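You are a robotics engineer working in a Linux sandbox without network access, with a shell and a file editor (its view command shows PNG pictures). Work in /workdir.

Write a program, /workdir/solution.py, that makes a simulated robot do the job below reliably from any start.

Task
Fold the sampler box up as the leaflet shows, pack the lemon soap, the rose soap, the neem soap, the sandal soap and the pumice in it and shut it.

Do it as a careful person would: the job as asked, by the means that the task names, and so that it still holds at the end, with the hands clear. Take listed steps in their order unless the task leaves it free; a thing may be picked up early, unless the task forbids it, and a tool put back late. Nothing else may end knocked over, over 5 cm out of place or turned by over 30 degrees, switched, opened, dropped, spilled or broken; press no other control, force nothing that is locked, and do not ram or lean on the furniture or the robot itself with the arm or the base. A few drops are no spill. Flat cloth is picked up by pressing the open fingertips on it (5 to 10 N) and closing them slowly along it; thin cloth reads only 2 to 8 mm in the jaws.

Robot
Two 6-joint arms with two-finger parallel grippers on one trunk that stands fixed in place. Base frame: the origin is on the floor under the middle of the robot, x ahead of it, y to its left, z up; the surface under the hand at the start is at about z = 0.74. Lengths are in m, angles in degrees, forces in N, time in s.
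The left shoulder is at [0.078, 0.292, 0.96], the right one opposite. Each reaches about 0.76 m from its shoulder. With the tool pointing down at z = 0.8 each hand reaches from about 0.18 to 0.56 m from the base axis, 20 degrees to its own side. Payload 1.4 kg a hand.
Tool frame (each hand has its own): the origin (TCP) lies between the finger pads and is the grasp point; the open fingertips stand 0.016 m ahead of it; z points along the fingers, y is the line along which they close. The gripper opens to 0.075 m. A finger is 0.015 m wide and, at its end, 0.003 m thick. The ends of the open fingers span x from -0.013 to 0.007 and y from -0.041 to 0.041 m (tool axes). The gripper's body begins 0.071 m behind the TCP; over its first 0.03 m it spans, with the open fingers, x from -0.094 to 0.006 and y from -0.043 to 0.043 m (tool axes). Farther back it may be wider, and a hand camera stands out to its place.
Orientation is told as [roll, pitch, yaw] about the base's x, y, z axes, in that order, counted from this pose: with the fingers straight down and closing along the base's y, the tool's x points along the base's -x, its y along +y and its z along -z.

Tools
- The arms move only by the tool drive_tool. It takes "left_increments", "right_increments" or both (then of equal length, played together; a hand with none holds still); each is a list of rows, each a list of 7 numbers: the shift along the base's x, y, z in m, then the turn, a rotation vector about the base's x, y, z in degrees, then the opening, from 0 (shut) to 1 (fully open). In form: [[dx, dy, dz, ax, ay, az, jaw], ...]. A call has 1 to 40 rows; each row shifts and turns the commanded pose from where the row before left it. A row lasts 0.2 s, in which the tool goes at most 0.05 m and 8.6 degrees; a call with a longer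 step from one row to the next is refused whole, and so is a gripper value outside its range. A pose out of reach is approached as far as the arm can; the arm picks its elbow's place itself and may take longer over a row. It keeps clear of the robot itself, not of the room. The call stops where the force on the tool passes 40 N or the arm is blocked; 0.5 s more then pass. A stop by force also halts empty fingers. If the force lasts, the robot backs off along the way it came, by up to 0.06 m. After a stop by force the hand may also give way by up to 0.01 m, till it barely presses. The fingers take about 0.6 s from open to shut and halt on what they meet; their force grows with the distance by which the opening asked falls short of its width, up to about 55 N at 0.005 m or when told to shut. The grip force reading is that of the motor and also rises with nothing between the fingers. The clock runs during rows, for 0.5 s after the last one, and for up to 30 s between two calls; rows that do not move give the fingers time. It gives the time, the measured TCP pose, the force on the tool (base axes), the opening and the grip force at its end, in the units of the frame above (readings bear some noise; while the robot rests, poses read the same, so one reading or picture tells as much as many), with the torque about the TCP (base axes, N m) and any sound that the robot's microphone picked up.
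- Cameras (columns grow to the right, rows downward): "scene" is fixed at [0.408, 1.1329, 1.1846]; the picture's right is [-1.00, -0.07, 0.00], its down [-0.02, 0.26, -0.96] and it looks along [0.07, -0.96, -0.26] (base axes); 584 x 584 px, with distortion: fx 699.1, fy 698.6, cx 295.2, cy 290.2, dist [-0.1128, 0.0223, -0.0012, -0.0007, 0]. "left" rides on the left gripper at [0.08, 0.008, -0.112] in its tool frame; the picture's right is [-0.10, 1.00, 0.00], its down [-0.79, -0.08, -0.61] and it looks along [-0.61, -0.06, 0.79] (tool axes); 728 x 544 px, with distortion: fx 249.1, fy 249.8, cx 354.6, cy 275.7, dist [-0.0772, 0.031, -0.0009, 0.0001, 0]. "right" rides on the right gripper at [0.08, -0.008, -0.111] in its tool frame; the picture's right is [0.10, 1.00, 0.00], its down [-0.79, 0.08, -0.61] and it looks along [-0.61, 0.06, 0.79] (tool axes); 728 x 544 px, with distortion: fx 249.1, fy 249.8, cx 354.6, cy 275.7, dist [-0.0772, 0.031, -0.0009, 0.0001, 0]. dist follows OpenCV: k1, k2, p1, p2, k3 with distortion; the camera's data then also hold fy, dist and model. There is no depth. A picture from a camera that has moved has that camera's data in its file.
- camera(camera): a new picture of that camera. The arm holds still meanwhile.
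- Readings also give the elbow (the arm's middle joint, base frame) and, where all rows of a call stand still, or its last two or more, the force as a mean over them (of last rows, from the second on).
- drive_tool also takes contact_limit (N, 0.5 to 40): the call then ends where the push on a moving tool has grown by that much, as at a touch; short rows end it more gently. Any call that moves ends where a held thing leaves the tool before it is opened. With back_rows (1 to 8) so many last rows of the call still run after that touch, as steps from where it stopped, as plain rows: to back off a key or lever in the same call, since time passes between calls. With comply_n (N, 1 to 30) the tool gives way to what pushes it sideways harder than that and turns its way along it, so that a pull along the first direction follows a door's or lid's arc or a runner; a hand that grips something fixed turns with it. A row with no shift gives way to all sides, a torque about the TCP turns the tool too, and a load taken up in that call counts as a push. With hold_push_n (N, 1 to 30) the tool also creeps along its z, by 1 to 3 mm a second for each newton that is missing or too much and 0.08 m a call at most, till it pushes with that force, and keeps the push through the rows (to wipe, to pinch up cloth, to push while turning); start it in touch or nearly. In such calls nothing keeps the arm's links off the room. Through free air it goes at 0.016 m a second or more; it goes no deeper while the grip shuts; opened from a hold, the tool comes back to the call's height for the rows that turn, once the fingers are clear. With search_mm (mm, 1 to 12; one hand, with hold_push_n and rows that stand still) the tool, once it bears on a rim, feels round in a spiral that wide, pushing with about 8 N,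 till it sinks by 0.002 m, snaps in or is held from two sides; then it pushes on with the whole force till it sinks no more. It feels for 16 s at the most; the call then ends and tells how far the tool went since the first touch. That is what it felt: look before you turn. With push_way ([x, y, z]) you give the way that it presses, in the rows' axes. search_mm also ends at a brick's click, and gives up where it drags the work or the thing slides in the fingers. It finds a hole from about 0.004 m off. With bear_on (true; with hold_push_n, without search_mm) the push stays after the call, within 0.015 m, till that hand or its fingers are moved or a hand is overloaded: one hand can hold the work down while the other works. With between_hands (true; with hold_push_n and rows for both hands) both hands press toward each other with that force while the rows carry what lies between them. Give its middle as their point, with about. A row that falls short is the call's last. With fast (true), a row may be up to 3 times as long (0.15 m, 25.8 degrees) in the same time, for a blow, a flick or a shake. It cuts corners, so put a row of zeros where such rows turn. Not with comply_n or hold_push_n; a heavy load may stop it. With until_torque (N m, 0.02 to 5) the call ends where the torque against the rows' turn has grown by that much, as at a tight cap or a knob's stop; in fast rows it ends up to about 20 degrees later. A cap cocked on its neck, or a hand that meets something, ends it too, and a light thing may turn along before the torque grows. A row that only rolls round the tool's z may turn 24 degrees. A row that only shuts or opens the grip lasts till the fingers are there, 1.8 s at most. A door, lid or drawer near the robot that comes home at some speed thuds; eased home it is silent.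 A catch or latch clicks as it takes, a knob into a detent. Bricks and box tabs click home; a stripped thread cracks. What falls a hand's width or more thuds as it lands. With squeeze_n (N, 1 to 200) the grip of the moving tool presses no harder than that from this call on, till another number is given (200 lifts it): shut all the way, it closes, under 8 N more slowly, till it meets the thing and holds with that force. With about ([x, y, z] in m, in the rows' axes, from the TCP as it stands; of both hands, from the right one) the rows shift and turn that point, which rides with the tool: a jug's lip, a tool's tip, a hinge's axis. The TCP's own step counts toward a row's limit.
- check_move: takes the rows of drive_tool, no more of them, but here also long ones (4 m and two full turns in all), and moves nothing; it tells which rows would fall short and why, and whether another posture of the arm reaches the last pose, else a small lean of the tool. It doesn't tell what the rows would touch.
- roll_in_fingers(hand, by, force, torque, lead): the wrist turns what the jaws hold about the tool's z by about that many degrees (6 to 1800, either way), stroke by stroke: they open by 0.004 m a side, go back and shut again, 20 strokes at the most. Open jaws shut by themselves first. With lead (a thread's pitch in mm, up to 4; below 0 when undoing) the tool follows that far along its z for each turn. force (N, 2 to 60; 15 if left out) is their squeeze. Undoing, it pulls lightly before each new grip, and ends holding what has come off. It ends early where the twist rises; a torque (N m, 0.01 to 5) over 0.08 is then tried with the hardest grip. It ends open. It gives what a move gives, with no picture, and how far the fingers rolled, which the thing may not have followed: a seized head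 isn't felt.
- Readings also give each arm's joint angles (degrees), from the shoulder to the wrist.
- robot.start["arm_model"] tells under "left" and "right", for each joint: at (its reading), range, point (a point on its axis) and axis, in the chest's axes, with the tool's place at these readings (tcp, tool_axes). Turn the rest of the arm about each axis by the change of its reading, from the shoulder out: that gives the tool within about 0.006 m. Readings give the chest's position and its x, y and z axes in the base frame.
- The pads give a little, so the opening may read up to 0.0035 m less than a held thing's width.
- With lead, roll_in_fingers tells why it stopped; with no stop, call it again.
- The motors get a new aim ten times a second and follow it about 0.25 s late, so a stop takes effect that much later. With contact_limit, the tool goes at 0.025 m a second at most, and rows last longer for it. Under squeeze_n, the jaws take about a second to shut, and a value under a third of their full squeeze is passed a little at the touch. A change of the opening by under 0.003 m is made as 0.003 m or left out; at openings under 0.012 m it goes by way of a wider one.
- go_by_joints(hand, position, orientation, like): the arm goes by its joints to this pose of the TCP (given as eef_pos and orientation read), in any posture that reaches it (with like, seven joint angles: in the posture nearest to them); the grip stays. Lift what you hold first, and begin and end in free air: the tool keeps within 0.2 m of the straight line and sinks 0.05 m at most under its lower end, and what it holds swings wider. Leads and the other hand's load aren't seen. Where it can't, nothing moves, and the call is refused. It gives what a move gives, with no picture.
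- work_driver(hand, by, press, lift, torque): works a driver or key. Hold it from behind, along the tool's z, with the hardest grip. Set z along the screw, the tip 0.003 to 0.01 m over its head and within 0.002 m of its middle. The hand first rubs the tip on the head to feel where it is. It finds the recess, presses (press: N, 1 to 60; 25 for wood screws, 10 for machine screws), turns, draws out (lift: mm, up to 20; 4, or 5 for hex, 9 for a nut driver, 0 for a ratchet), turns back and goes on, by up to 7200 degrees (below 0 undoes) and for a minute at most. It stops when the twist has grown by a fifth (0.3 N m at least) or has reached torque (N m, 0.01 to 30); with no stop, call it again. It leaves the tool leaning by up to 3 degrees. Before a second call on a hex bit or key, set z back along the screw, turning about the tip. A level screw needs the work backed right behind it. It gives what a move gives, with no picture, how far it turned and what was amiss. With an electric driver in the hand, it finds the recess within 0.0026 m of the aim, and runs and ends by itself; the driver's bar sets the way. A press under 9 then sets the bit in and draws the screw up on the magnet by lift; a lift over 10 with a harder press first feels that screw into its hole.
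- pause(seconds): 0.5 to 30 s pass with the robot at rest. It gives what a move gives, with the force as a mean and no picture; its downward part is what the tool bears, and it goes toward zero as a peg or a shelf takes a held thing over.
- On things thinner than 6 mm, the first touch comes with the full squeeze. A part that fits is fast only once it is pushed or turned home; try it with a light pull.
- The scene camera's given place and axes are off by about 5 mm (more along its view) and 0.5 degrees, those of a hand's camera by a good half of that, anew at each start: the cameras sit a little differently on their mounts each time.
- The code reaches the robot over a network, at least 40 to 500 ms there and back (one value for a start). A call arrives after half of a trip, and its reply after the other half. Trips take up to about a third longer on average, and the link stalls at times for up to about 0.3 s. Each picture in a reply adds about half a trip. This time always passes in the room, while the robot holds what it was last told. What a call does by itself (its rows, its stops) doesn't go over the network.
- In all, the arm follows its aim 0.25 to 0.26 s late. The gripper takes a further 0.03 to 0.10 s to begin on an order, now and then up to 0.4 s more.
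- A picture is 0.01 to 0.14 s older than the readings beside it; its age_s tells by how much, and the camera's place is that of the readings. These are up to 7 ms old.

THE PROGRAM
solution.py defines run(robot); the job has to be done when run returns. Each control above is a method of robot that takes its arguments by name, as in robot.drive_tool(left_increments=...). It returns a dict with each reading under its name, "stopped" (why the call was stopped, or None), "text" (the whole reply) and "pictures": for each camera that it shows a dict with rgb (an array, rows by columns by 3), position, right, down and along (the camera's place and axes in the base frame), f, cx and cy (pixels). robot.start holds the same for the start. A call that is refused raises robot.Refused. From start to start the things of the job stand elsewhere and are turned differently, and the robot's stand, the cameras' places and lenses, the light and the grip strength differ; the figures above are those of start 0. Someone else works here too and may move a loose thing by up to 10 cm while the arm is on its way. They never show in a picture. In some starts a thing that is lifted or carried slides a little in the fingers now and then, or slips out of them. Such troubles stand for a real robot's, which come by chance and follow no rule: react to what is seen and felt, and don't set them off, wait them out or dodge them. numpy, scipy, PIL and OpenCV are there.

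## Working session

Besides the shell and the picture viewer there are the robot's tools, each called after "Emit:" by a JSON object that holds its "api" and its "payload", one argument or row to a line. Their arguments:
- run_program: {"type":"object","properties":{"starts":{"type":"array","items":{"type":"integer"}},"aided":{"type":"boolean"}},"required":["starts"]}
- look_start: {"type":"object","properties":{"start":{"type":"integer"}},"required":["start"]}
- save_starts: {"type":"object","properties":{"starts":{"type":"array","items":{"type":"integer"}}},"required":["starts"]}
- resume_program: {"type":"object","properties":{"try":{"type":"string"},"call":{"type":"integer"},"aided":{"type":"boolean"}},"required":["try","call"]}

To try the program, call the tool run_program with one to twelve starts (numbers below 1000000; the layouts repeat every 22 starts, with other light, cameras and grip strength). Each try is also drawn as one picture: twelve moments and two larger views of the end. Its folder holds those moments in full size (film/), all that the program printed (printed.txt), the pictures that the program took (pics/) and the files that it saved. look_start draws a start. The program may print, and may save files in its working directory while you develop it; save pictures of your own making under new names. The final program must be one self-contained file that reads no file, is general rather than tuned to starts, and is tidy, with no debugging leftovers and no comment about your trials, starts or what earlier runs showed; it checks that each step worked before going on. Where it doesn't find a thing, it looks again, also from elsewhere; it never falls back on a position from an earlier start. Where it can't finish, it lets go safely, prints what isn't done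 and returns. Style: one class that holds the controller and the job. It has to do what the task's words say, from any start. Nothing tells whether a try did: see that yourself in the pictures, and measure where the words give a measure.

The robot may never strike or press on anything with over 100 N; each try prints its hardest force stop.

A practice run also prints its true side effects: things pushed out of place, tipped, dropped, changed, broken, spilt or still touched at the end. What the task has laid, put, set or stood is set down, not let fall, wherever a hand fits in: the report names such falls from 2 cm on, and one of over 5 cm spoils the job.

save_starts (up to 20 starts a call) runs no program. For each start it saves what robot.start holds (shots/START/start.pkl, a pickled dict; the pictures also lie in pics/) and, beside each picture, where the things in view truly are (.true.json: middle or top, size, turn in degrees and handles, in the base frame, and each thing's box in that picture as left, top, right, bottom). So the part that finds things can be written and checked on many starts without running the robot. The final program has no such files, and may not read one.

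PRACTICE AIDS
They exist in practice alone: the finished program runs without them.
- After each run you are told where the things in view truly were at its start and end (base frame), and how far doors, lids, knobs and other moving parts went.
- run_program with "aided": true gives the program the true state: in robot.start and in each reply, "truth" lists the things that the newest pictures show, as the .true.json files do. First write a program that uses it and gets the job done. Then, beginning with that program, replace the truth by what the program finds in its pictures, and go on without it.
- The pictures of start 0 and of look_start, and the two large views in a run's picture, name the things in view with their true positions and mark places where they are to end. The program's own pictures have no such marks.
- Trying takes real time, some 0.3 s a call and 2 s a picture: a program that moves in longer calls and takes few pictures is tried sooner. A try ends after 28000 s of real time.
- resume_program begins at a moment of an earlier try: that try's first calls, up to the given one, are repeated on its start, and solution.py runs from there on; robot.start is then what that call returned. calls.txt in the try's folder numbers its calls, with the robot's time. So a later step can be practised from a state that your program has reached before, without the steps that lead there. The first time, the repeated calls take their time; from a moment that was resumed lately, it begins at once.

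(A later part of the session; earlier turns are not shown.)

```bash
cd /workdir && cat prog/c_*.py prog/d_*.py
```

```text
CELL = 4
GRID = table_grid(CELL)


def find_fingertips(view, p, R, jaw):
    """Where the camera sees the open fingertips, less where they should be, in the tool's axes; or None."""
    pixels = []
    for s in SIDES:
        x, y = project(view, (p + R @ vec(4, s * (jaw / 2 + 1), 16))[None])[0][0].astype(int) - (22, 20)
        patch = cv2.resize(view.grey[y:y + 50, x:x + 44], None, fx=4, fy=4, interpolation=cv2.INTER_CUBIC)
        finger, ground = np.percentile(patch[-30:], 10), min(np.median(patch[:30]), np.percentile(patch[:120], 40))
        labels = cv2.connectedComponents((patch < (finger + ground) / 2).astype(np.uint8))[1]
        label = np.bincount(labels[-1][labels[-1] > 0], minlength=1).argmax()
        ys, xs = np.nonzero(labels == label)
        if label == 0 or ys.min() < 8 or ground - finger < 25 or np.ptp(xs[ys < ys.min() + 12]) > 34:
            return None
        pixels.append((x + (xs[ys < ys.min() + 8].mean() + 0.5) / 4 - 0.5, y + ys.min() / 4 - 0.5))
    a, b = rays(view, pixels)
    far = np.linalg.lstsq(np.c_[a, -b], R[:, 1] * (jaw + 3.5), rcond=None)[0]
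    return R.T @ (view.eye + (a * far[0] + b * far[1]) / 2 - p) - vec(5.6, 0, 15.5)


def table_reach(views, middle, outward):
    """How far the table reaches from a point on it in a direction: to the straight step that most pictures show."""
    reach, along = np.arange(6, 400, 3), np.arange(-220, 220, 5)
    grid = middle + reach[:, None, None] * outward + along[:, None] * np.cross(EZ, outward)
    total, count = 0, 0
    for view in views:
        light, seen = from_above(view, np.log(view.grey + 10), grid)
        tint = from_above(view, np.hypot(view.warm, view.leafy), grid)[0]
        plain = (seen & (tint < 0.05))[:-4] & seen[4:] & (from_above(view, view.card, grid)[0] < 0.5)[4:]
        total += (np.clip(np.abs(light[4:] - light[:-4]) - 0.02, 0, 0.1) * plain).sum(1)
        count += plain.sum(1)
    step = np.convolve(total / (count + 30), np.ones(3) / 3, 'same')
    return reach[2 + np.argmax(step > 0.75 * step.max())] + 3


def bare_table(view):
    """The cells of the table's map where a picture shows plain table."""
    light = np.log(view.grey + 10)
    plain = (cv2.morphologyEx(light, cv2.MORPH_GRADIENT, np.ones((3, 3))) < 0.16) & (np.hypot(view.warm, view.leafy) < 0.05)
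    bare, seen = from_above(view, plain.astype(np.float32), GRID)
    return cv2.morphologyEx((seen & (bare > 0.9)).astype(np.uint8), cv2.MORPH_OPEN, np.ones((7, 7)))


def cells(points):
    index = np.round((points[..., :2] - GRID[0, 0, :2]) / CELL).astype(np.int32)
    return np.clip(index, 0, np.array(GRID.shape[:2], np.int32) - 1)


def footprint(solids):
    """The cells of the table's map that lie under the solids."""
    mask = np.zeros(GRID.shape[:2], np.uint8)
    for solid in solids:
        cv2.fillConvexPoly(mask, cv2.convexHull(cells(solid)[:, ::-1].copy()), 1)
    return mask > 0


def distance_to(mask):
    return cv2.distanceTransform((~mask).astype(np.uint8), cv2.DIST_L2, 5) * CELL


def lookup(table, points):
    return table[tuple(np.moveaxis(cells(points), -1, 0))]


# each soap's hue, how far that may stray, and its saturation
SOAPS = {'lemon soap': (22, 9, 0.33), 'rose soap': (-46, 11, 0.15), 'neem soap': (88, 22, 0.2),
         'sandal soap': (-8, 6, 0.35), 'pumice': (-127, 22, 0.16)}
SOAP_SIZE = vec(52, 34, 18)
LABEL = np.array([[0.43 * cs(a)[0], 0.41 * cs(a)[1], 0.5] for a in range(0, 360, 20)])
BLOCK = cuboid(*[(-0.5, 0.5)] * 3)


def soap_corners(soap):
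    return soap.place + (BLOCK * soap.size) @ Rz(soap.yaw).T


def colour_map(view, name):
    """How much each pixel has a soap's colour."""
    hue, stray, typical = SOAPS[name]
    saturation = np.hypot(view.warm, 1.155 * view.leafy) / typical
    off = np.abs(wrap(np.degrees(np.arctan2(1.155 * view.leafy, view.warm)) - hue))
    return np.clip((stray - off) / 3 + 1, 0, 1) * np.clip((saturation - 0.25) / 0.3, 0, 1) * (saturation < 1.9)


def fit_soap(view, colour, place, size):
    """The block of this size, near this place, whose picture best overlaps the colour."""
    (x, y), depth = [a[0] for a in project(view, place[None])]
    half = int(60 * view.focal[0] / depth) + 4
    corner = np.maximum(0, [int(x) - half, int(y) - half])
    window = np.s_[corner[1]:int(y) + half, corner[0]:int(x) + half]
    seen = view.screen[window] > depth
    patch = colour[window] * seen
    shape = np.vstack([BLOCK * (size - 1.2), LABEL * size])

    def overlap(guess):
        pixels = project(view, vec(*guess[:2], place[2]) + shape @ Rz(2 * guess[2]).T)[0]
        pixels = np.round((pixels - corner + 0.5) * 48 - 8).astype(np.int32)
        drawn = np.zeros(3 * np.array(patch.shape), np.uint8)
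        cv2.fillConvexPoly(drawn, cv2.convexHull(pixels[:8]), 255, cv2.LINE_8, 4)
        if size[2] < 20:
            cv2.fillConvexPoly(drawn, pixels[8:], 0, cv2.LINE_8, 4)
        drawn = cv2.resize(drawn, patch.shape[::-1], interpolation=cv2.INTER_AREA) * seen / 255
        return 1 - np.abs(drawn - patch).sum() / (drawn.sum() + patch.sum() + 1), drawn.sum()

    def improved(guess, step, tries):
        simplex = guess + step * np.vstack([np.zeros(3), np.eye(3)])
        options = dict(initial_simplex=simplex, maxfev=tries, xatol=0.2, fatol=1e-3)
        return minimize(lambda g: -overlap(g)[0], guess, method='Nelder-Mead', options=options)

    rough = min((improved(vec(*place[:2], yaw / 2), 7, 20) for yaw in (0, 45, 90, 135)), key=lambda fit: fit.fun)
    best = improved(rough.x, 3, 70).x
    soap = SimpleNamespace(place=vec(*best[:2], place[2]), yaw=wrap(2 * best[2], 180), size=size,
                           match=overlap(best)[0], blur=depth / view.focal[0])
    pixels, depths = project(view, soap_corners(soap))
    soap.whole = in_sight(view, pixels, depths).all()
    return soap


def find_soap(view, name, floor=0):
    """The soap of this name, told by its colour, its size and its pale label; or None."""
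    colour = colour_map(view, name)
    mask = cv2.morphologyEx((colour > 0.8).astype(np.uint8), cv2.MORPH_OPEN, np.ones((2, 2)))
    found = []
    for outline in cv2.findContours(cv2.dilate(mask, np.ones((3, 3))), cv2.RETR_EXTERNAL, cv2.CHAIN_APPROX_SIMPLE)[0]:
        pixels = outline[:, 0].astype(float)
        place = on_plane(view, [(pixels.min(0) + pixels.max(0)) / 2], floor + 9)[0]
        area = cv2.contourArea(cv2.convexHull(outline))
        true_area = area * ((place - view.eye) @ view.axes[:, 2] / view.focal[0]) ** 2
        if area > 60 and 400 < true_area < 7000 and 100 < place[0] < 850 and abs(place[1]) < 560:
            soap = fit_soap(view, colour, place, SOAP_SIZE)
            if soap.match < 0.8 and soap.blur < 1.2:
                on_edge = fit_soap(view, colour, on_plane(view, [pixels.mean(0)], floor + 17)[0], SOAP_SIZE[[0, 2, 1]])
                soap = on_edge if on_edge.match > soap.match + 0.08 else soap
            found.append(soap)
    return max((soap for soap in found if soap.match > 0.68), key=lambda soap: soap.match, default=None)


# ---------------------------------------------------------------- the robot and the job

# Where a point of the tool is to go, in the box's axes, and the force with which it is to push there.
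Way = namedtuple('Way', 'place axes jaw point push', defaults=(PAD, None))
# A pose of the tool in the terms of the robot's readings.
Goal = namedtuple('Goal', 'p R jaw')
# How a hand takes a soap: by its ends or by its sides, and how well it can.
Grip = namedtuple('Grip', 'ease s name by_ends yaw pitch')
# The soaps' places in the box, and whether the hand holds them by their ends there.
SLOTS = [(25, 43, False), (25, -43, False), (25, 0, False), (-27, 31, True), (-27, -31, True)]
BLANK = np.vstack(SLABS)
CAMERA_MODES = {0: slice(20, 26), 1: slice(26, 43), -1: slice(43, 60)}
LOCAL_ERROR = vec(2, 2, 1.5, 0.25, 0.25, 0.25)
PLAY = vec(0.5, 0.5, 0.4, 0.15, 0.15, 0.12)
FRONT_EDGE = vec(-65.5, 0, 1)
FRONT_GRIP, HOLD_GRIP, TIP_GRIP = (0, 17), (15, 12), (0, 17)


def likeness(a, b):
    """How alike the arm's local errors are at two sets of joint angles."""
    return np.exp(-0.5 * ((np.array(a)[:, None] - np.array(b)) ** 2).sum(2) / 25 ** 2)


def within_limits(s, goal, point):
    """The goal, turned about a point of the tool as far as it takes to keep the wrist's joints off their limits."""
    for _ in range(8):
        q = inverse(s, goal.p, goal.R)[0]
        excess = q - np.clip(q, JOINT_LOW + 1.5, JOINT_HIGH - 1.5)
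        if np.abs(excess[3:]).max() < 0.2:
            break
        R = forward(s, q - excess * (0, 0, 0, 0.35, 1, 1))[1]
        goal = Goal(goal.p + (goal.R - R) @ point, R, goal.jaw)
    return goal


def shifted(way, x=0, y=0, z=0):
    return way._replace(place=way.place + vec(x, y, z), push=None)


def backed(way, by):
    return shifted(way, *(-by * way.axes[:, 2]))


def on(frame, way):
    """A way point given in a frame of its own, in the box's axes."""
    origin, R = frame
    return way._replace(place=origin + R @ way.place, axes=R @ way.axes, push=None if way.push is None else R @ way.push)


def wing_grip(s, frame, fold=0, jaw=0, out=0, along=62, lean=50, upright_by=0, under=0):
    """The hand at a wing that is folded so far; out < -12 takes it over the crease, onto the lid itself."""
    R = Rx(s * fold)
    place = vec(along, s * 77, -under) + R @ (0, s * (12 + out), 0)
    return on(frame, Way(place, R @ Ry(90 - upright_by) @ sideways(s, lean), jaw))


def flap_grip(s, frame, fold=0, jaw=0, out=0):
    R = Ry(90 - fold) @ sideways(s, 55)
    return on(frame, Way(119.2 * EX + Ry(-fold) @ (12, s * 48, 0) - out * R[:, 2], R, jaw))


class BoxFolder:
    """Keeps one joint estimate of the box's pose and folds and of the arms' and cameras' errors, and works by it."""

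    def __init__(self, robot):
        self.robot, self.reading = robot, robot.start
        self.goal = {s: Goal(*self.read_pose(s), min(75, self.width(s))) for s in SIDES}
        self.state = np.r_[400, np.zeros(59)]
        self.spread = np.diag(np.r_[np.ones(6), np.full(14, 0.5), 5, 5, 5, 0.5, 0.5, 0.5, np.ones(34)] ** 2)
        self.visited = {s: SimpleNamespace(q=[], columns=[], whiten=None) for s in SIDES}
        self.mounts = {s: [] for s in SIDES}
        self.origin, self.axes = vec(400, 0, 0), np.eye(3)
        self.soaps, self.packed, self.held = {}, {}, {}
        self.near_edge = self.left_edge = self.clutter = self.work_y = None
        self.far, self.clicks, self.locked = 1, 0, False

    # ------------------------------------------------------------ readings and estimates

    def call(self, tool, **arguments):
        reply = getattr(self.robot, tool)(**arguments)
        if tool != 'camera':
            self.reading = reply
        self.clicks += reply['text'].partition('heard:')[2].count('click')
        return reply

    def read_pose(self, s):
        R = Rotation.from_euler('xyz', self.reading[HAND[s] + '_orientation'], degrees=True).as_matrix()
        return np.array(self.reading[HAND[s] + '_eef_pos']) * 1000 - TABLE, R @ DOWN

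    def width(self, s):
        return self.reading[HAND[s] + '_gripper_width'] * 1000

    def error_map(self, s, q):
        """The matrix that gives a tool's pose error from the state, and the share of it that no picture has told."""
        M = np.zeros((6, len(self.state)))
        M[:, CAMERA_MODES[s]] = error_modes(s, q)
        visited = self.visited[s]
        if not visited.q:
            return M, 1.0
        weights = visited.whiten @ likeness(visited.q, [q])[:, 0]
        M[:, visited.columns] = np.kron(weights, np.diag(LOCAL_ERROR))
        return M, max(0, 1 - weights @ weights)

    def visit(self, s, q):
        """Adds the local error at a new posture to the state."""
        if self.error_map(s, q)[1] > 0.08:
            visited = self.visited[s]
            visited.q.append(q)
            visited.columns += range(len(self.state), len(self.state) + 6)
            visited.whiten = np.linalg.inv(np.linalg.cholesky(likeness(visited.q, visited.q)))
            self.state, self.spread = np.r_[self.state, np.zeros(6)], block_diag(self.spread, np.eye(6))

    def true_pose(self, s, p, R):
        error = self.error_map(s, inverse(s, p, R)[0])[0] @ self.state
        return p + error[:3], turn(error[3:]) @ R

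    def tip(self, s, point=PAD):
        """Where a point of the tool is, in the box's axes."""
        p, R = self.true_pose(s, *self.read_pose(s))
        return self.axes.T @ (p + R @ point - self.origin)

    def arm(self, s, q=None, jaw=None):
        q = inverse(s, *self.read_pose(s))[0] if q is None else q
        return arm_solids(s, q, *self.true_pose(s, *forward(s, q)), self.width(s) if jaw is None else jaw)

    def angle(self, *fold):
        return self.state[5 + FOLDS.index(fold if len(fold) > 1 else fold[0])]

    def sure(self, *fold):
        i = 5 + FOLDS.index(fold if len(fold) > 1 else fold[0])
        return self.spread[i, i] < 16.1

    def reset(self, i, value, sigma):
        self.state[i], self.spread[i], self.spread[:, i] = value, 0, 0
        self.spread[i, i] = sigma ** 2

    def expect(self, fold, angle, sigma):
        self.reset(5 + FOLDS.index(fold), angle, sigma)

    def doubt(self, shift=3, heading=2, lean=0.4):
        """The box has been touched: it lies on the table, about where it was."""
        for i, sigma in ((0, shift), (1, shift), (5, heading)):
            self.spread[i, i] += sigma ** 2
        for i, sigma in ((2, lean), (3, lean), (4, lean)):
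            self.reset(i, 0, sigma)

    def reframe(self):
        """Lays the box's axes where the tray stands, or would stand if it weren't tipped over its front edge."""
        self.axes = Rz(self.state[5])
        self.origin = (self.state[:3] + self.axes @ (Ry(self.state[4]) @ FRONT_EDGE - FRONT_EDGE)) * (1, 1, 0)

    # ------------------------------------------------------------ looking

    def picture(self, s):
        """A new picture of a hand's camera, or of the scene camera (s = 0), with what is known of its error."""
        name = HAND.get(s, 'scene')
        view = make_view(self.call('camera', camera=name)['pictures'][name])
        view.pivot, view.noise = view.eye, 0.3 * PLAY
        view.errors = np.eye(len(self.state))[CAMERA_MODES[0]]
        if s:
            view.pivot, R = self.read_pose(s)
            if self.width(s) > 70 and len(self.mounts[s]) < 9:
                offset = find_fingertips(view, view.pivot, R, self.width(s))
                self.mounts[s] += [offset] if offset is not None and np.abs(offset).max() < 12 else []
            if self.mounts[s]:
                view.eye = view.eye - R @ np.median(self.mounts[s], 0)
            q = inverse(s, view.pivot, R)[0]
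            self.visit(s, q)
            view.errors, untold = self.error_map(s, q)
            view.noise = np.sqrt(PLAY ** 2 + untold * LOCAL_ERROR ** 2)
        aimed = self.aimed(view)
        screen_off(aimed, [BEAM], 8)
        for hand in SIDES:
            solids = self.arm(hand)
            margin = 1 if hand == s else 6 if len(self.visited[hand].q) > 2 else 20
            screen_off(aimed, solids[:-5] if hand == s else solids, margin)
        return view

    def aimed(self, view):
        return moved(view, view.errors @ self.state[:view.errors.shape[1]], view.pivot)

    def learn(self, view):
        """Takes in what a picture tells of the box. False where the box isn't where it was expected."""
        G = np.vstack([np.eye(20, len(self.state)), view.errors])
        prior, spread = G @ self.state, G @ self.spread @ G.T + np.diag(np.r_[np.full(20, 0.02), view.noise] ** 2)
        fit, information, hits, shown = track(view, view.pivot, prior, spread)
        stiffness = np.linalg.inv(spread)
        view.hits, view.shown, view.surprise = hits, shown, (fit - prior) @ stiffness @ (fit - prior)
        if hits.sum() < 20 or hits.sum() < 0.7 * shown.sum() or view.surprise > 90:
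            return False
        gain = self.spread @ G.T @ stiffness
        self.state = self.state + gain @ (fit - prior)
        self.spread = self.spread - gain @ (spread - np.linalg.inv(information)) @ gain.T
        self.spread = (self.spread + self.spread.T) / 2
        return True

    def recover(self, view, headings):
        """Looks for the box all over a picture, as after someone has moved it."""
        before = self.state.copy(), self.spread.copy()
        found, score = search_box(self.aimed(view), self.state, headings)
        if score > 0.2:
            for i, sigma in enumerate((10, 12, 0.5, 0.5, 0.5, 4)):
                self.reset(i, found[i], sigma)
            if self.learn(view) and view.hits.sum() > 40:
                return True
        self.state, self.spread = before
        return False

    def look(self, s):
        """Updates the estimate from a new picture, and gives that picture if the box was found in it."""
        view = self.picture(s)
        if self.learn(view) or self.recover(view, self.state[5] + np.arange(-42, 43, 6)):
            self.reframe()
            return view
        return None

    # ------------------------------------------------------------ moving

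    def aim(self, s, way):
        """The goal that takes a hand to a way point."""
        if isinstance(way, Goal):
            return within_limits(s, way, PAD)
        wanted = self.axes @ way.axes
        place = self.origin + self.axes @ np.array(way.place, float) - wanted @ way.point
        p, R = place, wanted
        for _ in range(3):
            error = self.error_map(s, inverse(s, p, R)[0])[0] @ self.state
            p, R = place - error[:3], turn(-error[3:]) @ wanted
        return self.pushing(s, within_limits(s, Goal(p, R, way.jaw), way.point), way.push, way.point)

    def pushing(self, s, goal, force, point=PAD):
        """The goal beyond this one at which the soft joints exert a force (in the box's axes) there."""
        q, margin = inverse(s, goal.p, goal.R)
        if force is None or margin < -10:
            return goal
        give = jacobian(s, q, point)[0] @ (self.axes @ np.array(force, float)) / JOINT_STIFFNESS
        return Goal(*forward(s, q + np.degrees(give)), goal.jaw)

    def move(self, paths, step=30, swing=7, **options):
        """Takes the hands along their paths together, in rows of at most step mm and swing degrees."""
        paths = {s: [self.aim(s, way) for way in ways] for s, ways in paths.items()}
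        rows, at = {s: [] for s in paths}, {s: self.goal[s] for s in paths}
        for i in range(max(map(len, paths.values()))):
            to = {s: path[min(i, len(path) - 1)] for s, path in paths.items()}
            legs = {s: np.r_[to[s].p - at[s].p, turn_of(to[s].R @ at[s].R.T)] for s in paths}
            count = max(math.ceil(max(np.linalg.norm(leg[:3]) / step, np.linalg.norm(leg[3:]) / swing, 0.5))
                        for leg in legs.values())
            for s, leg in legs.items():
                jaws = np.clip(np.linspace(at[s].jaw, to[s].jaw, count + 1)[1:] / 75, 0, 1)
                rows[s] += [np.r_[leg[:3] / 1000 / count, leg[3:] / count, jaw].tolist() for jaw in jaws]
            at = to
        for first in range(0, len(next(iter(rows.values()))), 40):
            reply = self.call('drive_tool', **{HAND[s] + '_increments': rows[s][first:first + 40] for s in rows},
                              **options)
            short = [s for s in paths if reply['stopped'] or f'{HAND[s]} hand out of reach' in reply['text']]
            if short:
                break
        self.goal.update(at)
        for s in short:
            self.goal[s] = Goal(*self.read_pose(s), at[s].jaw)
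        if reply['stopped']:
            raise RuntimeError(reply['stopped'])
        if any(np.linalg.norm(self.goal[s].p - at[s].p) > 10 for s in short):
            raise RuntimeError('a hand could not reach its place')

    def pause(self, seconds):
        self.call('pause', seconds=seconds)

    def rise(self, s, by, jaw=None):
        goal = self.goal[s]
        self.move({s: [Goal(goal.p + by * EZ, goal.R, goal.jaw if jaw is None else jaw)]})

    def things(self, but=None):
        """The box's panels and the soaps that lie on the table."""
        lying = self.soaps.keys() - self.packed.keys() - {but, *self.held.values()}
        return box_solids(self.state) + [soap_corners(self.soaps[name]) for name in lying]

    def room(self, s, q, jaw, obstacles):
        """How much nearer than wanted a hand at q comes to the box, the robot or what stands on the table."""
        solids = self.arm(s, q, jaw)
        as_read = arm_solids(s, q, *forward(s, q), jaw)
        load = [cuboid((-32, 32), (-32, 32), (-12, 18)) + solids[0].mean(0) - 8 * EZ] if s in self.held else []
        return vec(clearance(solids + load, obstacles.box, 15), clearance(solids, obstacles.arm, 25),
                   clearance(as_read, obstacles.robot, 18), min(45, *(solid[:, 2].min() for solid in solids + load)))

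    def plan(self, s, goal):
        """Joint angles along a path to the goal that keeps clear of everything."""
        other = inverse(-s, *self.read_pose(-s))[0]
        obstacles = SimpleNamespace(box=self.things(), arm=self.arm(-s) + [BEAM],
                                    robot=arm_solids(-s, other, *forward(-s, other), self.width(-s)) + [BEAM])
        jaw, ends = max(goal.jaw, self.width(s)), [self.goal[s], goal]
        start, end = [inverse(s, e.p, e.R)[0] for e in ends]
        wanted = np.minimum(self.room(s, start, jaw, obstacles), self.room(s, end, jaw, obstacles)) - 2
        lack = {}

        def leg(a, b):
            far = np.linalg.norm(forward(s, a)[0] - forward(s, b)[0])
            return np.linspace(a, b, 2 + int(max(np.abs(b - a).max() / 7, far / 40)))[1:]

        def lack_on(a, b):
            if (*a, *b) not in lack:
                lack[(*a, *b)] = max((wanted - self.room(s, q, jaw, obstacles)).max()
                                     for q in np.linspace(a, b, 2 * len(leg(a, b)) + 1)[1:])
            return lack[(*a, *b)]

        vias = []
        for e in ends:
            ways = [45 * EZ, -50 * e.R[:, 2], 100 * EZ, vec(0, s * 90, 30), vec(0, s * 140, 90), vec(-40, s * 60, 90)]
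            vias.append([q for q, margin in (inverse(s, e.p + way, e.R) for way in ways) if margin > 1])
        routes = [[]] + [[q] for q in vias[0] + vias[1]] + [[a, b] for a in vias[0] for b in vias[1]]
        routes = [list(zip([start] + route, route + [end])) for route in routes]
        routes.sort(key=lambda route: sum(len(leg(a, b)) for a, b in route))
        best = next((route for route in routes if all(lack_on(a, b) <= 0 for a, b in route)), None)
        best = best or min(routes, key=lambda route: max(lack_on(a, b) for a, b in route))
        return [q for a, b in best for q in leg(a, b)]

    def travel(self, s, way):
        """Takes a hand through free air to a way point, and lets it come to rest."""
        goal = self.aim(s, way)
        if inverse(s, goal.p, goal.R)[1] < -2:
            raise RuntimeError('a place is out of reach')
        self.move({s: [Goal(*forward(s, q), goal.jaw) for q in self.plan(s, goal)] + [goal]}, step=48, swing=8.4)

    def park(self, s):
        """Takes a hand out of the way, to its own side."""
        place = vec(280, np.clip(self.origin[1] + s * 290, -380, 380), 150)
        if np.linalg.norm(self.goal[s].p - place) > 40:
            self.travel(s, Goal(place, upright(s * 25, 0, -s * 70), 75))

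    def servo(self, paths, **options):
        """Moves as move does, then makes up for what the hands fell short under the load."""
        self.move(paths, **options)
        ends = {s: path[-1] for s, path in paths.items()}
        lags = {s: np.clip((way.place - self.tip(s, way.point)) * (1.1, 1, 0.8), -8, 8) for s, way in ends.items()}
        self.move({s: [way._replace(place=way.place + lags[s])] for s, way in ends.items()}, **options)

    def approach(self, s, way):
        """Takes a hand to a way point near its work, and makes sure from there of where the box is."""
        self.travel(s, way)
        origin, heading = self.origin, self.state[5]
        if not self.look(s):
            raise RuntimeError('the box is not to be seen')
        if np.linalg.norm(self.origin - origin) > 25 or abs(self.state[5] - heading) > 8:
            raise RuntimeError('the box has been moved')

    def inspect(self, s):
        """Looks at the box, first with this hand, until all its folds are known."""
        for hand, u, lean in ((s, 0, 10), (-s, 0, 10), (s, -50, 25), (-s, -50, 25)):
            self.park(-hand)
            self.travel(hand, Way(vec(u, hand * 30, 110), sideways(hand, lean), 75))
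            if self.look(hand) and all(self.sure(fold) for fold in FOLDS[1:]):
                return

    def repeat(self, done, step):
        for _ in range(3):
            if not done():
                step()
        if not done():
            raise RuntimeError('a fold does not stay')

    def wing_in(self, s):
        return self.angle('wing', s) > 88
```

```bash
cd /workdir && cat prog/e_*.py prog/f_*.py
```

```text
    # ------------------------------------------------------------ the table

    def find_box(self):
        """Finds the box with the scene camera, else with a hand's camera."""
        if not any(self.recover(self.picture(s), np.arange(-180, 180, 6)) for s in (0, *SIDES)):
            raise RuntimeError('the box is not to be seen')
        self.reframe()

    def survey(self):
        """Looks at the blank from several postures of each hand, which tells the arms' errors, and maps the table."""
        self.find_box()
        views = [self.look(s) for s in (*SIDES, 0)]
        middle = np.clip(self.origin, (340, -90, 0), (370, 90, 0))
        for s in sorted(SIDES, key=lambda s: s * self.read_pose(s)[0][1]):
            self.park(-s)
            for place, R in (((-20, s * 170, 210), upright(0, 5)), ((20, s * 110, 170), upright(0, -25)),
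                             ((-10, s * 40, 80), upright(0, 5)), ((-20, s * 30, 130), upright(s * 5, -5, -s * 70)),
                             ((0, s * 40, 80), sideways(s, 38))):
                self.travel(s, Goal(middle + place, R, 75))
                views.append(self.look(s))
        self.map_table([self.aimed(view) for view in views + [self.look(0)] if view])

    def map_table(self, views):
        """Finds the soaps, the table's near and left edges, and how far each spot is from other things."""
        for name in SOAPS:
            found = [soap for soap in (find_soap(view, name) for view in views) if soap]
            votes = [sum(b.match - 0.6 for b in found if np.linalg.norm(a.place - b.place) < 25) for a in found]
            agreed = [soap for soap, vote in zip(found, votes) if vote > 0.8 * max(votes)]
            if agreed:
                self.soaps[name] = max(agreed, key=lambda soap: soap.whole + soap.match - 0.1 * soap.blur)
        places = np.array([self.origin] + [soap.place for soap in self.soaps.values()])
        near, left = places[:, 0].min(), places[:, 1].max()
        self.near_edge = near - table_reach(views, vec(near, self.origin[1], 0), -EX)
        self.left_edge = left + table_reach(views, vec(self.near_edge + 240, left, 0), EY)
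        bare = np.any([bare_table(view) for view in views], 0) | (distance_to(footprint(self.things())) < 19)
        self.clutter = distance_to(~bare & (self.on_table() > 20))
        self.work_y = min(np.arange(-95, 96, 10.0), key=self.trouble_at)
        self.far = 1 if self.work_y < 0 else -1

    def on_table(self):
        """How far each spot of the map lies inside the table's edges."""
        return np.minimum(GRID[..., 0] - self.near_edge, self.left_edge - GRID[..., 1])

    def stage_x(self, stage, y):
        """How far out the box stands for a stage: clear of the robot, on the table, short of what stands behind it."""
        wanted, least, overhang = {'walls': (358, 350, 107), 'front': (398, 378, 102), 'lid': (378, 368, 76)}[stage]
        while wanted > least and lookup(self.clutter, vec(wanted, y, 0) + BLANK[BLANK[:, 0] > 200]).min() < 10:
            wanted -= 2
        return max(wanted, min(self.near_edge + overhang, 385 if stage == 'walls' else 440))

    def slide_poses(self, x, y, count):
        """The box's origin and axes on its way to a place, lid away from the robot."""
        start, end = self.origin + 52 * self.axes[:, 0], vec(x + 52, y, 0)
        turns = [(t, Rz(wrap(self.state[5]) * (1 - t))) for t in np.linspace(0, 1, count)]
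        return [(start + t * (end - start) - 52 * R[:, 0], R) for t, R in turns]

    def off_work_area(self, y):
        """How far each spot of the map is from where the blank and the fingers will pass."""
        first, last = self.stage_x('walls', y), self.stage_x('front', y)
        solids = [origin + BLANK @ R.T for origin, R in self.slide_poses(first, y, 25)] + [vec(last, y, 0) + BLANK]
        return distance_to(footprint(solids + [cuboid((first - 140, last + 120), (y - 150, y + 150), (0,))]))

    def in_the_way(self, y):
        area = self.off_work_area(y)
        return [name for name, soap in self.soaps.items() if lookup(area, soap_corners(soap)).min() < 10]

    def trouble_at(self, y):
        """How awkward it would be to fold the box at this y."""
        x, far_out = self.stage_x('walls', y), self.stage_x('front', y)
        flank = np.array([vec(x + u, y + s * 150, 0) for u in range(-110, 240, 10) for s in SIDES])
        cramped = max(0, y + 150 - self.left_edge) + max(0, 15 - lookup(self.clutter, flank).min())
        stretched = max(0, abs(y) - 70 + 1.5 * (x - 358)) + 0.3 * max(0, 35 - abs(y))
        return 10 * cramped + 4 * max(0, 398 - far_out) + stretched + 25 * len(self.in_the_way(y))

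    def slide_box(self, stage):
        """Drags the box under two fingertips to its place for a stage."""
        x, y = self.stage_x(stage, self.work_y), self.work_y
        for _ in range(7):
            heading, shift = wrap(self.state[5]), vec(x, y, 0) - self.origin
            if abs(heading) < 3.5 and abs(shift[0]) < 6 and abs(shift[1]) < 12:
                return
            s, spot = -self.far, vec(np.clip((345 - self.origin[0]) * cs(heading)[0], -35, 45), 0, 3)
            share = min(1, 65 / max(abs(heading), 1))
            axes = Rz(heading * (share / 2 - 1)) @ upright()
            self.park(-s)
            self.approach(s, Way(spot + 70 * EZ, axes, 60))
            poses = self.slide_poses(x, y, 21)[:round(20 * share) + 1]
            path = [on((self.axes.T @ (origin - self.origin), self.axes.T @ R), Way(spot, axes, 60))
                    for origin, R in poses[::2] + poses[-1:]]
            pulls = [4.5 * unit(b.place - a.place) - 12 * EZ for a, b in zip(path[:-2], path[1:])]
            self.move({s: [shifted(path[0], z=12), path[0]._replace(push=-12 * EZ)]}, step=20)
            self.move({s: [way._replace(push=pull) for way, pull in zip(path[1:], pulls)]
                       + [path[-1]._replace(push=-12 * EZ), path[-1]]}, step=14)
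            self.rise(s, 70, 75)
            self.state[:2], self.state[5] = poses[-1][0][:2], heading * (1 - round(20 * share) / 20)
            self.doubt(8, 4)
            self.reframe()
            if not (self.look(s) or self.look(0)):
                self.find_box()
        raise RuntimeError('the box does not slide to its place')

    # ------------------------------------------------------------ the soaps

    def seek(self, name):
        """Looks for a soap with the scene camera, then with each hand from above."""
        for s, x, y in ((0, 0, 0), (1, 340, 190), (-1, 340, -230), (1, 400, 60), (-1, 400, -100), (0, 0, 0)):
            if s:
                self.park(-s)
                self.travel(s, Goal(vec(x, y, 220), upright(0, 5 if x < 380 else -25), 75))
            if self.spot(s, name):
                return
        raise RuntimeError(f'the {name} is not to be seen')

    def spot(self, s, name):
        """Notes where a new picture shows a soap, and whether that is in the box."""
        view = self.picture(s)
        if self.learn(view):
            self.reframe()
        soap = find_soap(self.aimed(view), name)
        if soap:
            self.soaps[name] = soap
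            u, v, _ = self.axes.T @ (soap.place - self.origin)
            self.packed.pop(name, None)
            if self.angle('inner') > 80 and abs(u) < 48 and abs(v) < 66:
                free = set(SLOTS) - set(self.packed.values())
                self.packed[name] = min(free, key=lambda slot: math.dist(slot[:2], (u, v)))
        return soap

    def at_soap(self, grip, place, yaw, slack=16):
        """The hand round a soap that lies at a place of the table."""
        size = self.soaps[grip.name].size
        place = vec(*place[:2], place[2] + size[2] / 2 - 7)
        return Way(self.axes.T @ (place - self.origin), self.axes.T @ Rz(yaw) @ upright(0, -grip.pitch),
                   size[0 if grip.by_ends else 1] + slack, vec(-4, 0, 9))

    def ease(self, s, way, obstacles):
        """How easily a hand gets to a way point, by its reach and by what it has to keep clear of. Below 0: not."""
        q, margin = inverse(s, *self.aim(s, way)[:2])
        if margin < 4:
            return margin - 24
        solids = self.arm(s, q, way.jaw)
        points = np.vstack(solids)
        aside = lookup(self.clutter, points[points[:, 2] < 48]).min(initial=12)
        return min(margin - 4, clearance(solids, obstacles, 12) - 2, clearance(solids, [BEAM], 30) - 20,
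                   np.vstack(solids[10:])[:, 2].min() - 22, 0.7 * aside + 1)

    def grips(self, name):
        """The ways to take a soap where it lies."""
        soap, obstacles = self.soaps[name], self.things(but=name)
        grips = [Grip(0, s, name, bool(k % 2), soap.yaw + 90 * k, pitch)
                 for s in SIDES for k in range(4) for pitch in (5, 14, 22, 32, 40)]
        return [grip._replace(ease=min(self.ease(grip.s, shifted(self.at_soap(grip, soap.place, grip.yaw), z=z), obstacles)
                                       for z in (0, 40))) for grip in grips]

    def pick(self, grip):
        """Looks at the soap from close by, takes it and lifts it a little."""
        s, name, soap = grip.s, grip.name, self.soaps[grip.name]
        self.park(-s)
        self.travel(s, backed(self.at_soap(grip, soap.place, grip.yaw), 60)._replace(jaw=75))
        seen = self.spot(s, name)
        if not seen:
            del self.soaps[name]
        if not seen or np.linalg.norm(seen.place - soap.place) > 20 or abs(wrap(seen.yaw - soap.yaw, 180)) > 20:
            raise RuntimeError(f'the {name} has been moved')
        way = self.at_soap(grip, seen.place, grip.yaw + wrap(seen.yaw - soap.yaw, 180))
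        self.move({s: [backed(way, 26), backed(way, 22)]})
        self.move({s: [way]}, step=10)
        self.move({s: [way._replace(jaw=0)]}, squeeze_n=18)
        if abs(self.width(s) - (way.jaw - 17.5)) > 5:
            raise RuntimeError(f'the fingers missed the {name}')
        self.held[s] = name
        self.rise(s, 32)

    def check_hold(self, s):
        if self.width(s) < 12:
            name = self.held.pop(s)
            del self.soaps[name]
            raise RuntimeError(f'the {name} has slipped out')

    def put(self, grip, way, height):
        """Carries the soap to a way point, sets it down and looks whether it lies there."""
        s, shut = grip.s, way._replace(jaw=0)
        self.check_hold(s)
        self.travel(s, shifted(shut, z=height))
        self.check_hold(s)
        self.move({s: [shifted(shut, z=10)]}, step=20)
        self.move({s: [shifted(shut, z=-1)]}, step=5)
        del self.held[s]
        self.move({s: [way, way, backed(way, 25), backed(way, 75), backed(way, 80)._replace(jaw=75)]}, squeeze_n=200)
        if not self.spot(s, grip.name):
            del self.soaps[grip.name]

    def free_spot(self, name, s, area):
        """The nearest spot for a soap that is well within a hand's reach and clear of an area and of everything else."""
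        others = distance_to(footprint(self.things(but=name)))
        room = np.min([self.clutter - 45, self.on_table() - 38, others - 50, area - 40, GRID[..., 0] - 255], 0)
        reach = np.linalg.norm(GRID[..., :2] - (60, s * 300), axis=2)
        cost = np.linalg.norm(GRID - self.soaps[name].place, axis=2) + 4 * np.maximum(0, reach - 420)
        cost += 40 * np.maximum(0, -room) - 2 * np.minimum(room, 12) + 4 * np.maximum(0, 220 - reach)
        return GRID[np.unravel_index(cost.argmin(), cost.shape)]

    def shift_soap(self, name, area):
        """Lays a soap out of an area, where it is easy to take."""
        soap = self.soaps[name]
        grip = max(self.grips(name), key=lambda grip: grip.ease - 0.05 * grip.pitch + 0.01 * grip.s * soap.place[1])
        if grip.ease < -1:
            return self.pull_in(name)
        spot, obstacles = self.free_spot(name, grip.s, area) + (0, 0, soap.place[2]), self.things(but=name)
        yaw = max((0, -30 * grip.s, -90 * grip.s, 30 * grip.s),
                  key=lambda yaw: min(5, self.ease(grip.s, self.at_soap(grip, spot, yaw), obstacles)))
        self.pick(grip)
        self.put(grip, self.at_soap(grip, spot, yaw), 32)

    def pull_in(self, name):
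        """Draws a soap nearer under a fingertip."""
        def way(s, pitch, roll, pulled=0, up=0, push=None):
            out = unit((self.soaps[name].place - vec(60, s * 300, 0)) * (1, 1, 0))
            R = Rz(math.degrees(math.atan2(out[1], out[0]))) @ upright(0, -pitch, roll)
            place = self.soaps[name].place * (1, 1, 2) - (5 + pulled) * out + up * EZ
            push = push and self.axes.T @ (-push[0] * out - push[1] * EZ)
            return Way(self.axes.T @ (place - self.origin), self.axes.T @ R, 0, foremost(finger_points(0, length=0), -R[2]) + TIP, push)

        obstacles = self.things(but=name)
        postures = [(s, pitch, roll) for pitch in (20, 30, 40, 48, 55) for s in SIDES for roll in (0, 60, -60, 90, -90)]
        posture = max(postures, key=lambda posture: min(4, self.ease(posture[0], way(*posture), obstacles)))
        s = posture[0]
        self.park(-s)
        self.travel(s, way(*posture, 60, 50)._replace(jaw=75))
        if not self.spot(s, name):
            del self.soaps[name]
            return
        self.move({s: [way(*posture, 30, 30), way(*posture, 0, 14)]})
        self.move({s: [way(*posture, push=(0, 7)), way(*posture, 10, push=(3, 7)), way(*posture, 85, push=(3, 7)),
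                       way(*posture, 85)]}, step=10)
        self.move({s: [way(*posture, 125, 55)._replace(jaw=75)]})
        if not self.spot(s, name):
            del self.soaps[name]

    def find_soaps(self):
        for name in SOAPS:
            if name not in self.soaps:
                self.seek(name)

    def clear_way(self):
        """Lays aside the soaps that lie where the box is to be folded."""
        self.find_soaps()
        for name in self.in_the_way(self.work_y)[:1]:
            self.shift_soap(name, self.off_work_area(self.work_y))

    def pack_next(self):
        """Packs the soap that is easiest to pack, or else lays one where it will be easy."""
        def in_slot(grip, slot):
            place = self.origin + self.axes @ vec(*slot[:2], 3 + self.soaps[grip.name].place[2])
            return self.at_soap(grip, place, self.state[5], 4)

        self.find_soaps()
        loose = [name for name in SOAPS if name not in self.packed]
        grips = [grip for name in loose for grip in self.grips(name) if grip.ease > 0]
        free, box = [slot for slot in SLOTS if slot not in self.packed.values()], box_solids(self.state)
        choices = [(min(grip.ease, 3 + 2 * self.ease(grip.s, in_slot(grip, slot), box)), grip, slot)
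                   for grip in grips for slot in free if slot[2] == grip.by_ends]
        ease, grip, slot = max(choices, default=(-1, None, None))
        if ease > 0:
            self.pick(grip)
            self.put(grip, in_slot(grip, slot), 62)
        elif loose:
            self.shift_soap(max(grips).name if grips else loose[0], distance_to(footprint(box)) - 25)

    # ------------------------------------------------------------ the tray

    def hold_down(self, s, u, v):
        """Presses the card to the table with a shut hand. Gives its goal as a function of the side force to bear."""
        way = Way(vec(max(u, self.near_edge + 12 - self.origin[0]), s * v, 2), sideways(s, 30), 0, vec(4, 0, 16))
        self.park(-s)
        self.approach(s, shifted(way, z=80))
        self.move({s: [shifted(way, z=18), shifted(way, z=1)]})
        spot = self.aim(s, way)

        def brace(force=0, down=20):
            return self.pushing(s, spot, (0, force, -down), way.point)

        self.move({s: [brace(-2 * s)]}, step=6)
        self.doubt(1.5, 1)
        return brace

    def unhold(self, s, brace):
        goal = brace(down=0)
        self.move({s: [goal]}, step=10)
        self.move({s: [goal._replace(p=goal.p - 95 * goal.R[:, 2])]})

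    def raise_side(self, s):
        """Pries a side wall up by its edge, folds it far over and lets it spring back to upright."""
        def at(v, z, lean=0, inward=0, up=0):
            return Way(vec(0, s * v, z), upright(s * lean), 0, vec(-2, -s * 2.5, 16), (0, -s * inward, up))

        def edge(a, lean, inward=0, up=0, below=0, r=49):
            c, n = cs(a)
            return at(81.5 + r * c + 1.5 * n, 1.5 + r * n - 1.5 * c - below, lean, inward, up)

        def face(a, force=0):
            return edge(a, 20, force * cs(a)[1], force * cs(a)[0], r=38)

        brace, start = self.hold_down(-s, -95, 45), self.angle('side', s)
        self.approach(s, at(142, 35 + 49 * cs(start)[1]))
        self.expect(('side', s), 90, 32)
        for end in SIDES:
            self.expect(('ear', s, end), -25, 14)
        if start < 6:
            self.move({s: [at(136, 20), at(136, 5)]})
            self.move({s: [at(134, -1)]}, step=4)
            self.move({s: [at(130.5, 0, 0, 3, -2), at(130.5, 0, 0, 11, -3)], -s: [brace(), brace(9 * s)]}, step=4)
            self.move({s: [edge(8, -3, 11, 2), edge(15, -6, 11, 2), edge(22, -9, 11, 1), edge(28, -12, 11)]}, step=3)
            slipped = s * self.tip(s)[1] < 112
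            self.move({s: [at(138, 16)], -s: [brace()]}, step=10)
            if slipped:
                raise RuntimeError('the finger slid off the edge')
        self.move({s: [at(138, 1.5 + 30 * cs(max(0, start - 8))[1], 10)]}, step=10)
        if start < 40:
            lift = [edge(7, 10, 3, 0, 5)] + [edge(a, 10, 8, 1, 5) for a in (10, 20, 30, 40)]
            self.move({s: lift[max(0, int(start / 10) - 1):], -s: [brace(), brace(6 * s)]}, step=4)
        over = [(50, 10, 6, 0, 5), (60, 10, 5, 0, 6), (75, 10, 4, 0, 8), (85, 15, 4, 0, 11)]
        over = [edge(*row) for row in over if row[0] > start - 12] + [face(a, 4) for a in (100, 112, 124, 136)]
        self.move({s: over, -s: [brace(3 * s)]}, step=6)
        self.move({s: [face(a, 8) for a in (144, 152, 161)]}, step=3)
        self.pause(8)
        self.move({s: [face(a) for a in (140, 120, 100, 80, 60)] + [at(115, 75, 10)], -s: [brace()]}, step=15)
        self.unhold(-s, brace)
        self.inspect(s)

    def fold_ear(self, s, end):
        """Sweeps an ear round with one finger, then folds it far over between the fingers and lets it spring back."""
        def sweep(a, jaw, z, r, lean=0, twist=0, force=1.5):
            c, n = cs(a)
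            along, outward = vec(end * c, -s * n, 0), vec(end * n, s * c, 0)
            R = upright(s * lean, 0, s * twist * (end < 0))
            finger = finger_points(jaw, [-s]) @ R.T
            height = z - finger[0, 2]
            touch = foremost(finger[finger[:, 2] + height < 50], -outward)
            place = vec(end * 61, s * 81.5, 0) + r * along + 1.5 * outward - touch
            return Way(vec(*place[:2], height), R, jaw, TIP, -force * outward)

        def fork(deep, jaw, force=0):
            return Way(vec(end * (front - deep), s * (82 - jaw / 2), 33), upright(), jaw, TIP, (-end * force, 0, 0))

        front = 78 if end < 0 else 66
        brace, start = self.hold_down(-s, *((140, 60) if end < 0 else (-95, 45))), self.angle('ear', s, end)
        rows = [(a, 0, 14, 45, 25, 50, f) for a, f in ((-60, 0), (-45, 0.3), (-30, 0.5), (-15, 0.7), (0, 1), (15, 1.5),
                                                       (30, 1.5))]
        rows += [(45, 0, 20, 42, 20, 50), (60, 20, 30, 40, 10, 35), (75, 52, 33, 40, 0, 15, 2),
                 (90, 58, 33, 40, 0, 0, 2.5), (105, 56, 33, 40, 0, 0, 2.5), (118, 48, 33, 40, 0, 0, 2.5)]
        path = [sweep(*row) for row in rows[max(0, sum(row[0] < min(start, 95) - 14 for row in rows) - 1):]]
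        self.approach(s, shifted(path[0], 0, s * 10, 72 - path[0].place[2]))
        self.expect(('ear', s, end), 90, 45)
        self.expect(('side', s), 90, 5)
        self.move({s: [shifted(path[0])]})
        self.move({s: path}, step=7)
        self.move({s: [fork(26, 33.6, 3), fork(30, 28.7, 3)]}, step=5)
        deep = front - end * self.tip(s, TIP)[0]
        self.move({s: [fork(30, 4 + 0.53 * np.clip(deep, 20, 42), 3)]}, step=5)
        self.pause(6)
        self.move({s: [fork(28, 28), fork(20, 38), fork(14, 50)]}, step=12)
        self.rise(s, 45)
        self.unhold(-s, brace)
        self.inspect(s)

    def grip_side(self, s, u, pitch):
        """Pinches a side wall. Gives the hand's goal as a function of how far it tips the tray over its front edge."""
        way = Way(vec(u, s * 81.5, 23), upright(0, pitch), 34)
        self.park(-s)
        self.approach(s, shifted(way, z=62))
        self.move({s: [way]})
        self.pinch(s, way)
        spot, edge = self.aim(s, way), self.origin + self.axes @ FRONT_EDGE

        def tipping(a, force=(0, 0, 0)):
            R = turn(-a * self.axes[:, 1])
            return self.pushing(s, Goal(edge + R @ (spot.p - edge), R @ spot.R, 0), force)

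        return tipping

    def pinch(self, s, way):
        self.move({s: [way._replace(jaw=0)]}, squeeze_n=200)
        if not 1.2 < self.width(s) < 6:
            raise RuntimeError('the fingers missed the card')

    def unpinch(self, s, jaw=32):
        """Opens the fingers where they are and draws them back."""
        goal = Goal(*self.read_pose(s), jaw)
        self.move({s: [goal, goal, goal._replace(p=goal.p - 55 * goal.R[:, 2])]}, squeeze_n=200)

    def crease_front(self):
        """Tips the tray over the front crease, so that the front wall comes back with it and stands off the table."""
        s = -self.far
        tipping = self.grip_side(s, *FRONT_GRIP)
        self.expect('front', 24, 12)
        self.move({s: [tipping(a, (0, 0, -5)) for a in range(5, 46, 5)]}, step=8)
        self.pause(4)
        self.move({s: [tipping(a, (0, 0, -3)) for a in range(40, -1, -5)] + [tipping(0, (0, 0, -10))]}, step=8)
        self.unpinch(s)
        self.doubt(8, 3, 1.5)
        self.inspect(-s)

    def lock_front(self):
        """Raises the front wall, rolls its top and the inner wall over the ears and presses the tabs home."""
        s = self.far

        def outside(a, b, c, r):
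            ways = [vec(-cs(t)[0], 0, cs(t)[1]) for t in (a, a + b, a + b + c, a + b + c - 90)]
            return vec(-64.5, s * 42, 1.5) + vec(49.1, 6.6, r, 1.5) @ ways, -ways[3]

        def finger(place, jaw=0, push=None, pitch=0):
            return Way(place, sideways(s, 23, pitch), jaw, vec(3, s * jaw / 2, 16), push)

        def lifting(a, force=2.5):
            place, inward = outside(a, 0, 0, 45.8)
            place = np.maximum(place - (4.7, 0, 13), (-999, -999, 2))
            return finger(place, 0, force * inward, -np.clip((a - 30) / 2, 0, 10))

        def rolling(b, c, jaw=None, pitch=0, force=4):
            place, inward = outside(90, b, c, 33)
            jaw = place[0] + 68 if jaw is None else jaw
            return finger(place - 2.5 * EX * (b + c < 85), jaw, force * inward, pitch)

        def jaws(u, z, jaw, down=0):
            return Way(vec(u, s * 42, z), sideways(s, 23), jaw, vec(3, 0, 16), (0, 0, -down))

        tipping = self.grip_side(-s, *HOLD_GRIP)
        self.move({-s: [tipping(0, (0, 0, -15))]}, step=8)
        self.doubt(2, 1)
        start = min(self.angle('front'), 55)
        self.approach(s, shifted(lifting(start - 8), -8, 0, 110 - lifting(start - 8).place[2]))
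        for fold, angle in (('front', 90), ('top', 80), ('inner', 99)):
            self.expect(fold, angle, 25)
        self.move({s: [lifting(start - 8, 0)]})
        self.move({s: [lifting(a) for a in (*np.linspace(start, 60, 4), 70, 80)] + [rolling(0, 0, 0, -20, 3)]}, step=6)
        self.move({s: [rolling(15, 5, 0, -20), rolling(30, 10, 0, -20), rolling(45, 15, 10, -15),
                       rolling(55, 20, 25, -5), rolling(65, 25, 32)]}, step=5)
        self.move({s: [finger(vec(-26, s * 42, 52), 32, (0, 0, -15)), finger(vec(-26, s * 42, 55), 42, (0, 0, -4), 5),
                       rolling(80, 30, force=5), rolling(85, 40, force=5), rolling(85, 55, force=0),
                       jaws(-54, 20, 31), jaws(-54, 11, 31)]}, step=4)
        self.clicks = 0
        for squeeze in (15, 30, 200):
            self.move({s: [jaws(-58, 11, 0)]}, squeeze_n=squeeze)
        self.move({s: [jaws(-60, 10, 0, 15)]}, step=2)
        for squeeze, z in ((20, 10), (12, 9), (8, 8), (5, 7)):
            self.move({s: [jaws(-60, z, 0, 15)]}, squeeze_n=squeeze)
            if self.clicks >= 2:
                break
        self.move({s: [jaws(-60, 9, 0), jaws(-60, 9, 30), jaws(-60, 90, 30)]}, squeeze_n=200)
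        self.unpinch(-s)
        self.doubt(5, 2)
        self.locked = self.clicks >= 2
        if self.locked:
            for fold, angle in zip(FOLDS, (0, 90, 81, 99, None, None, None, 90, 90, 90, None, 90, 90, 90, None)):
                if angle:
                    self.expect(fold, angle, 1.5)
        self.inspect(s)
```

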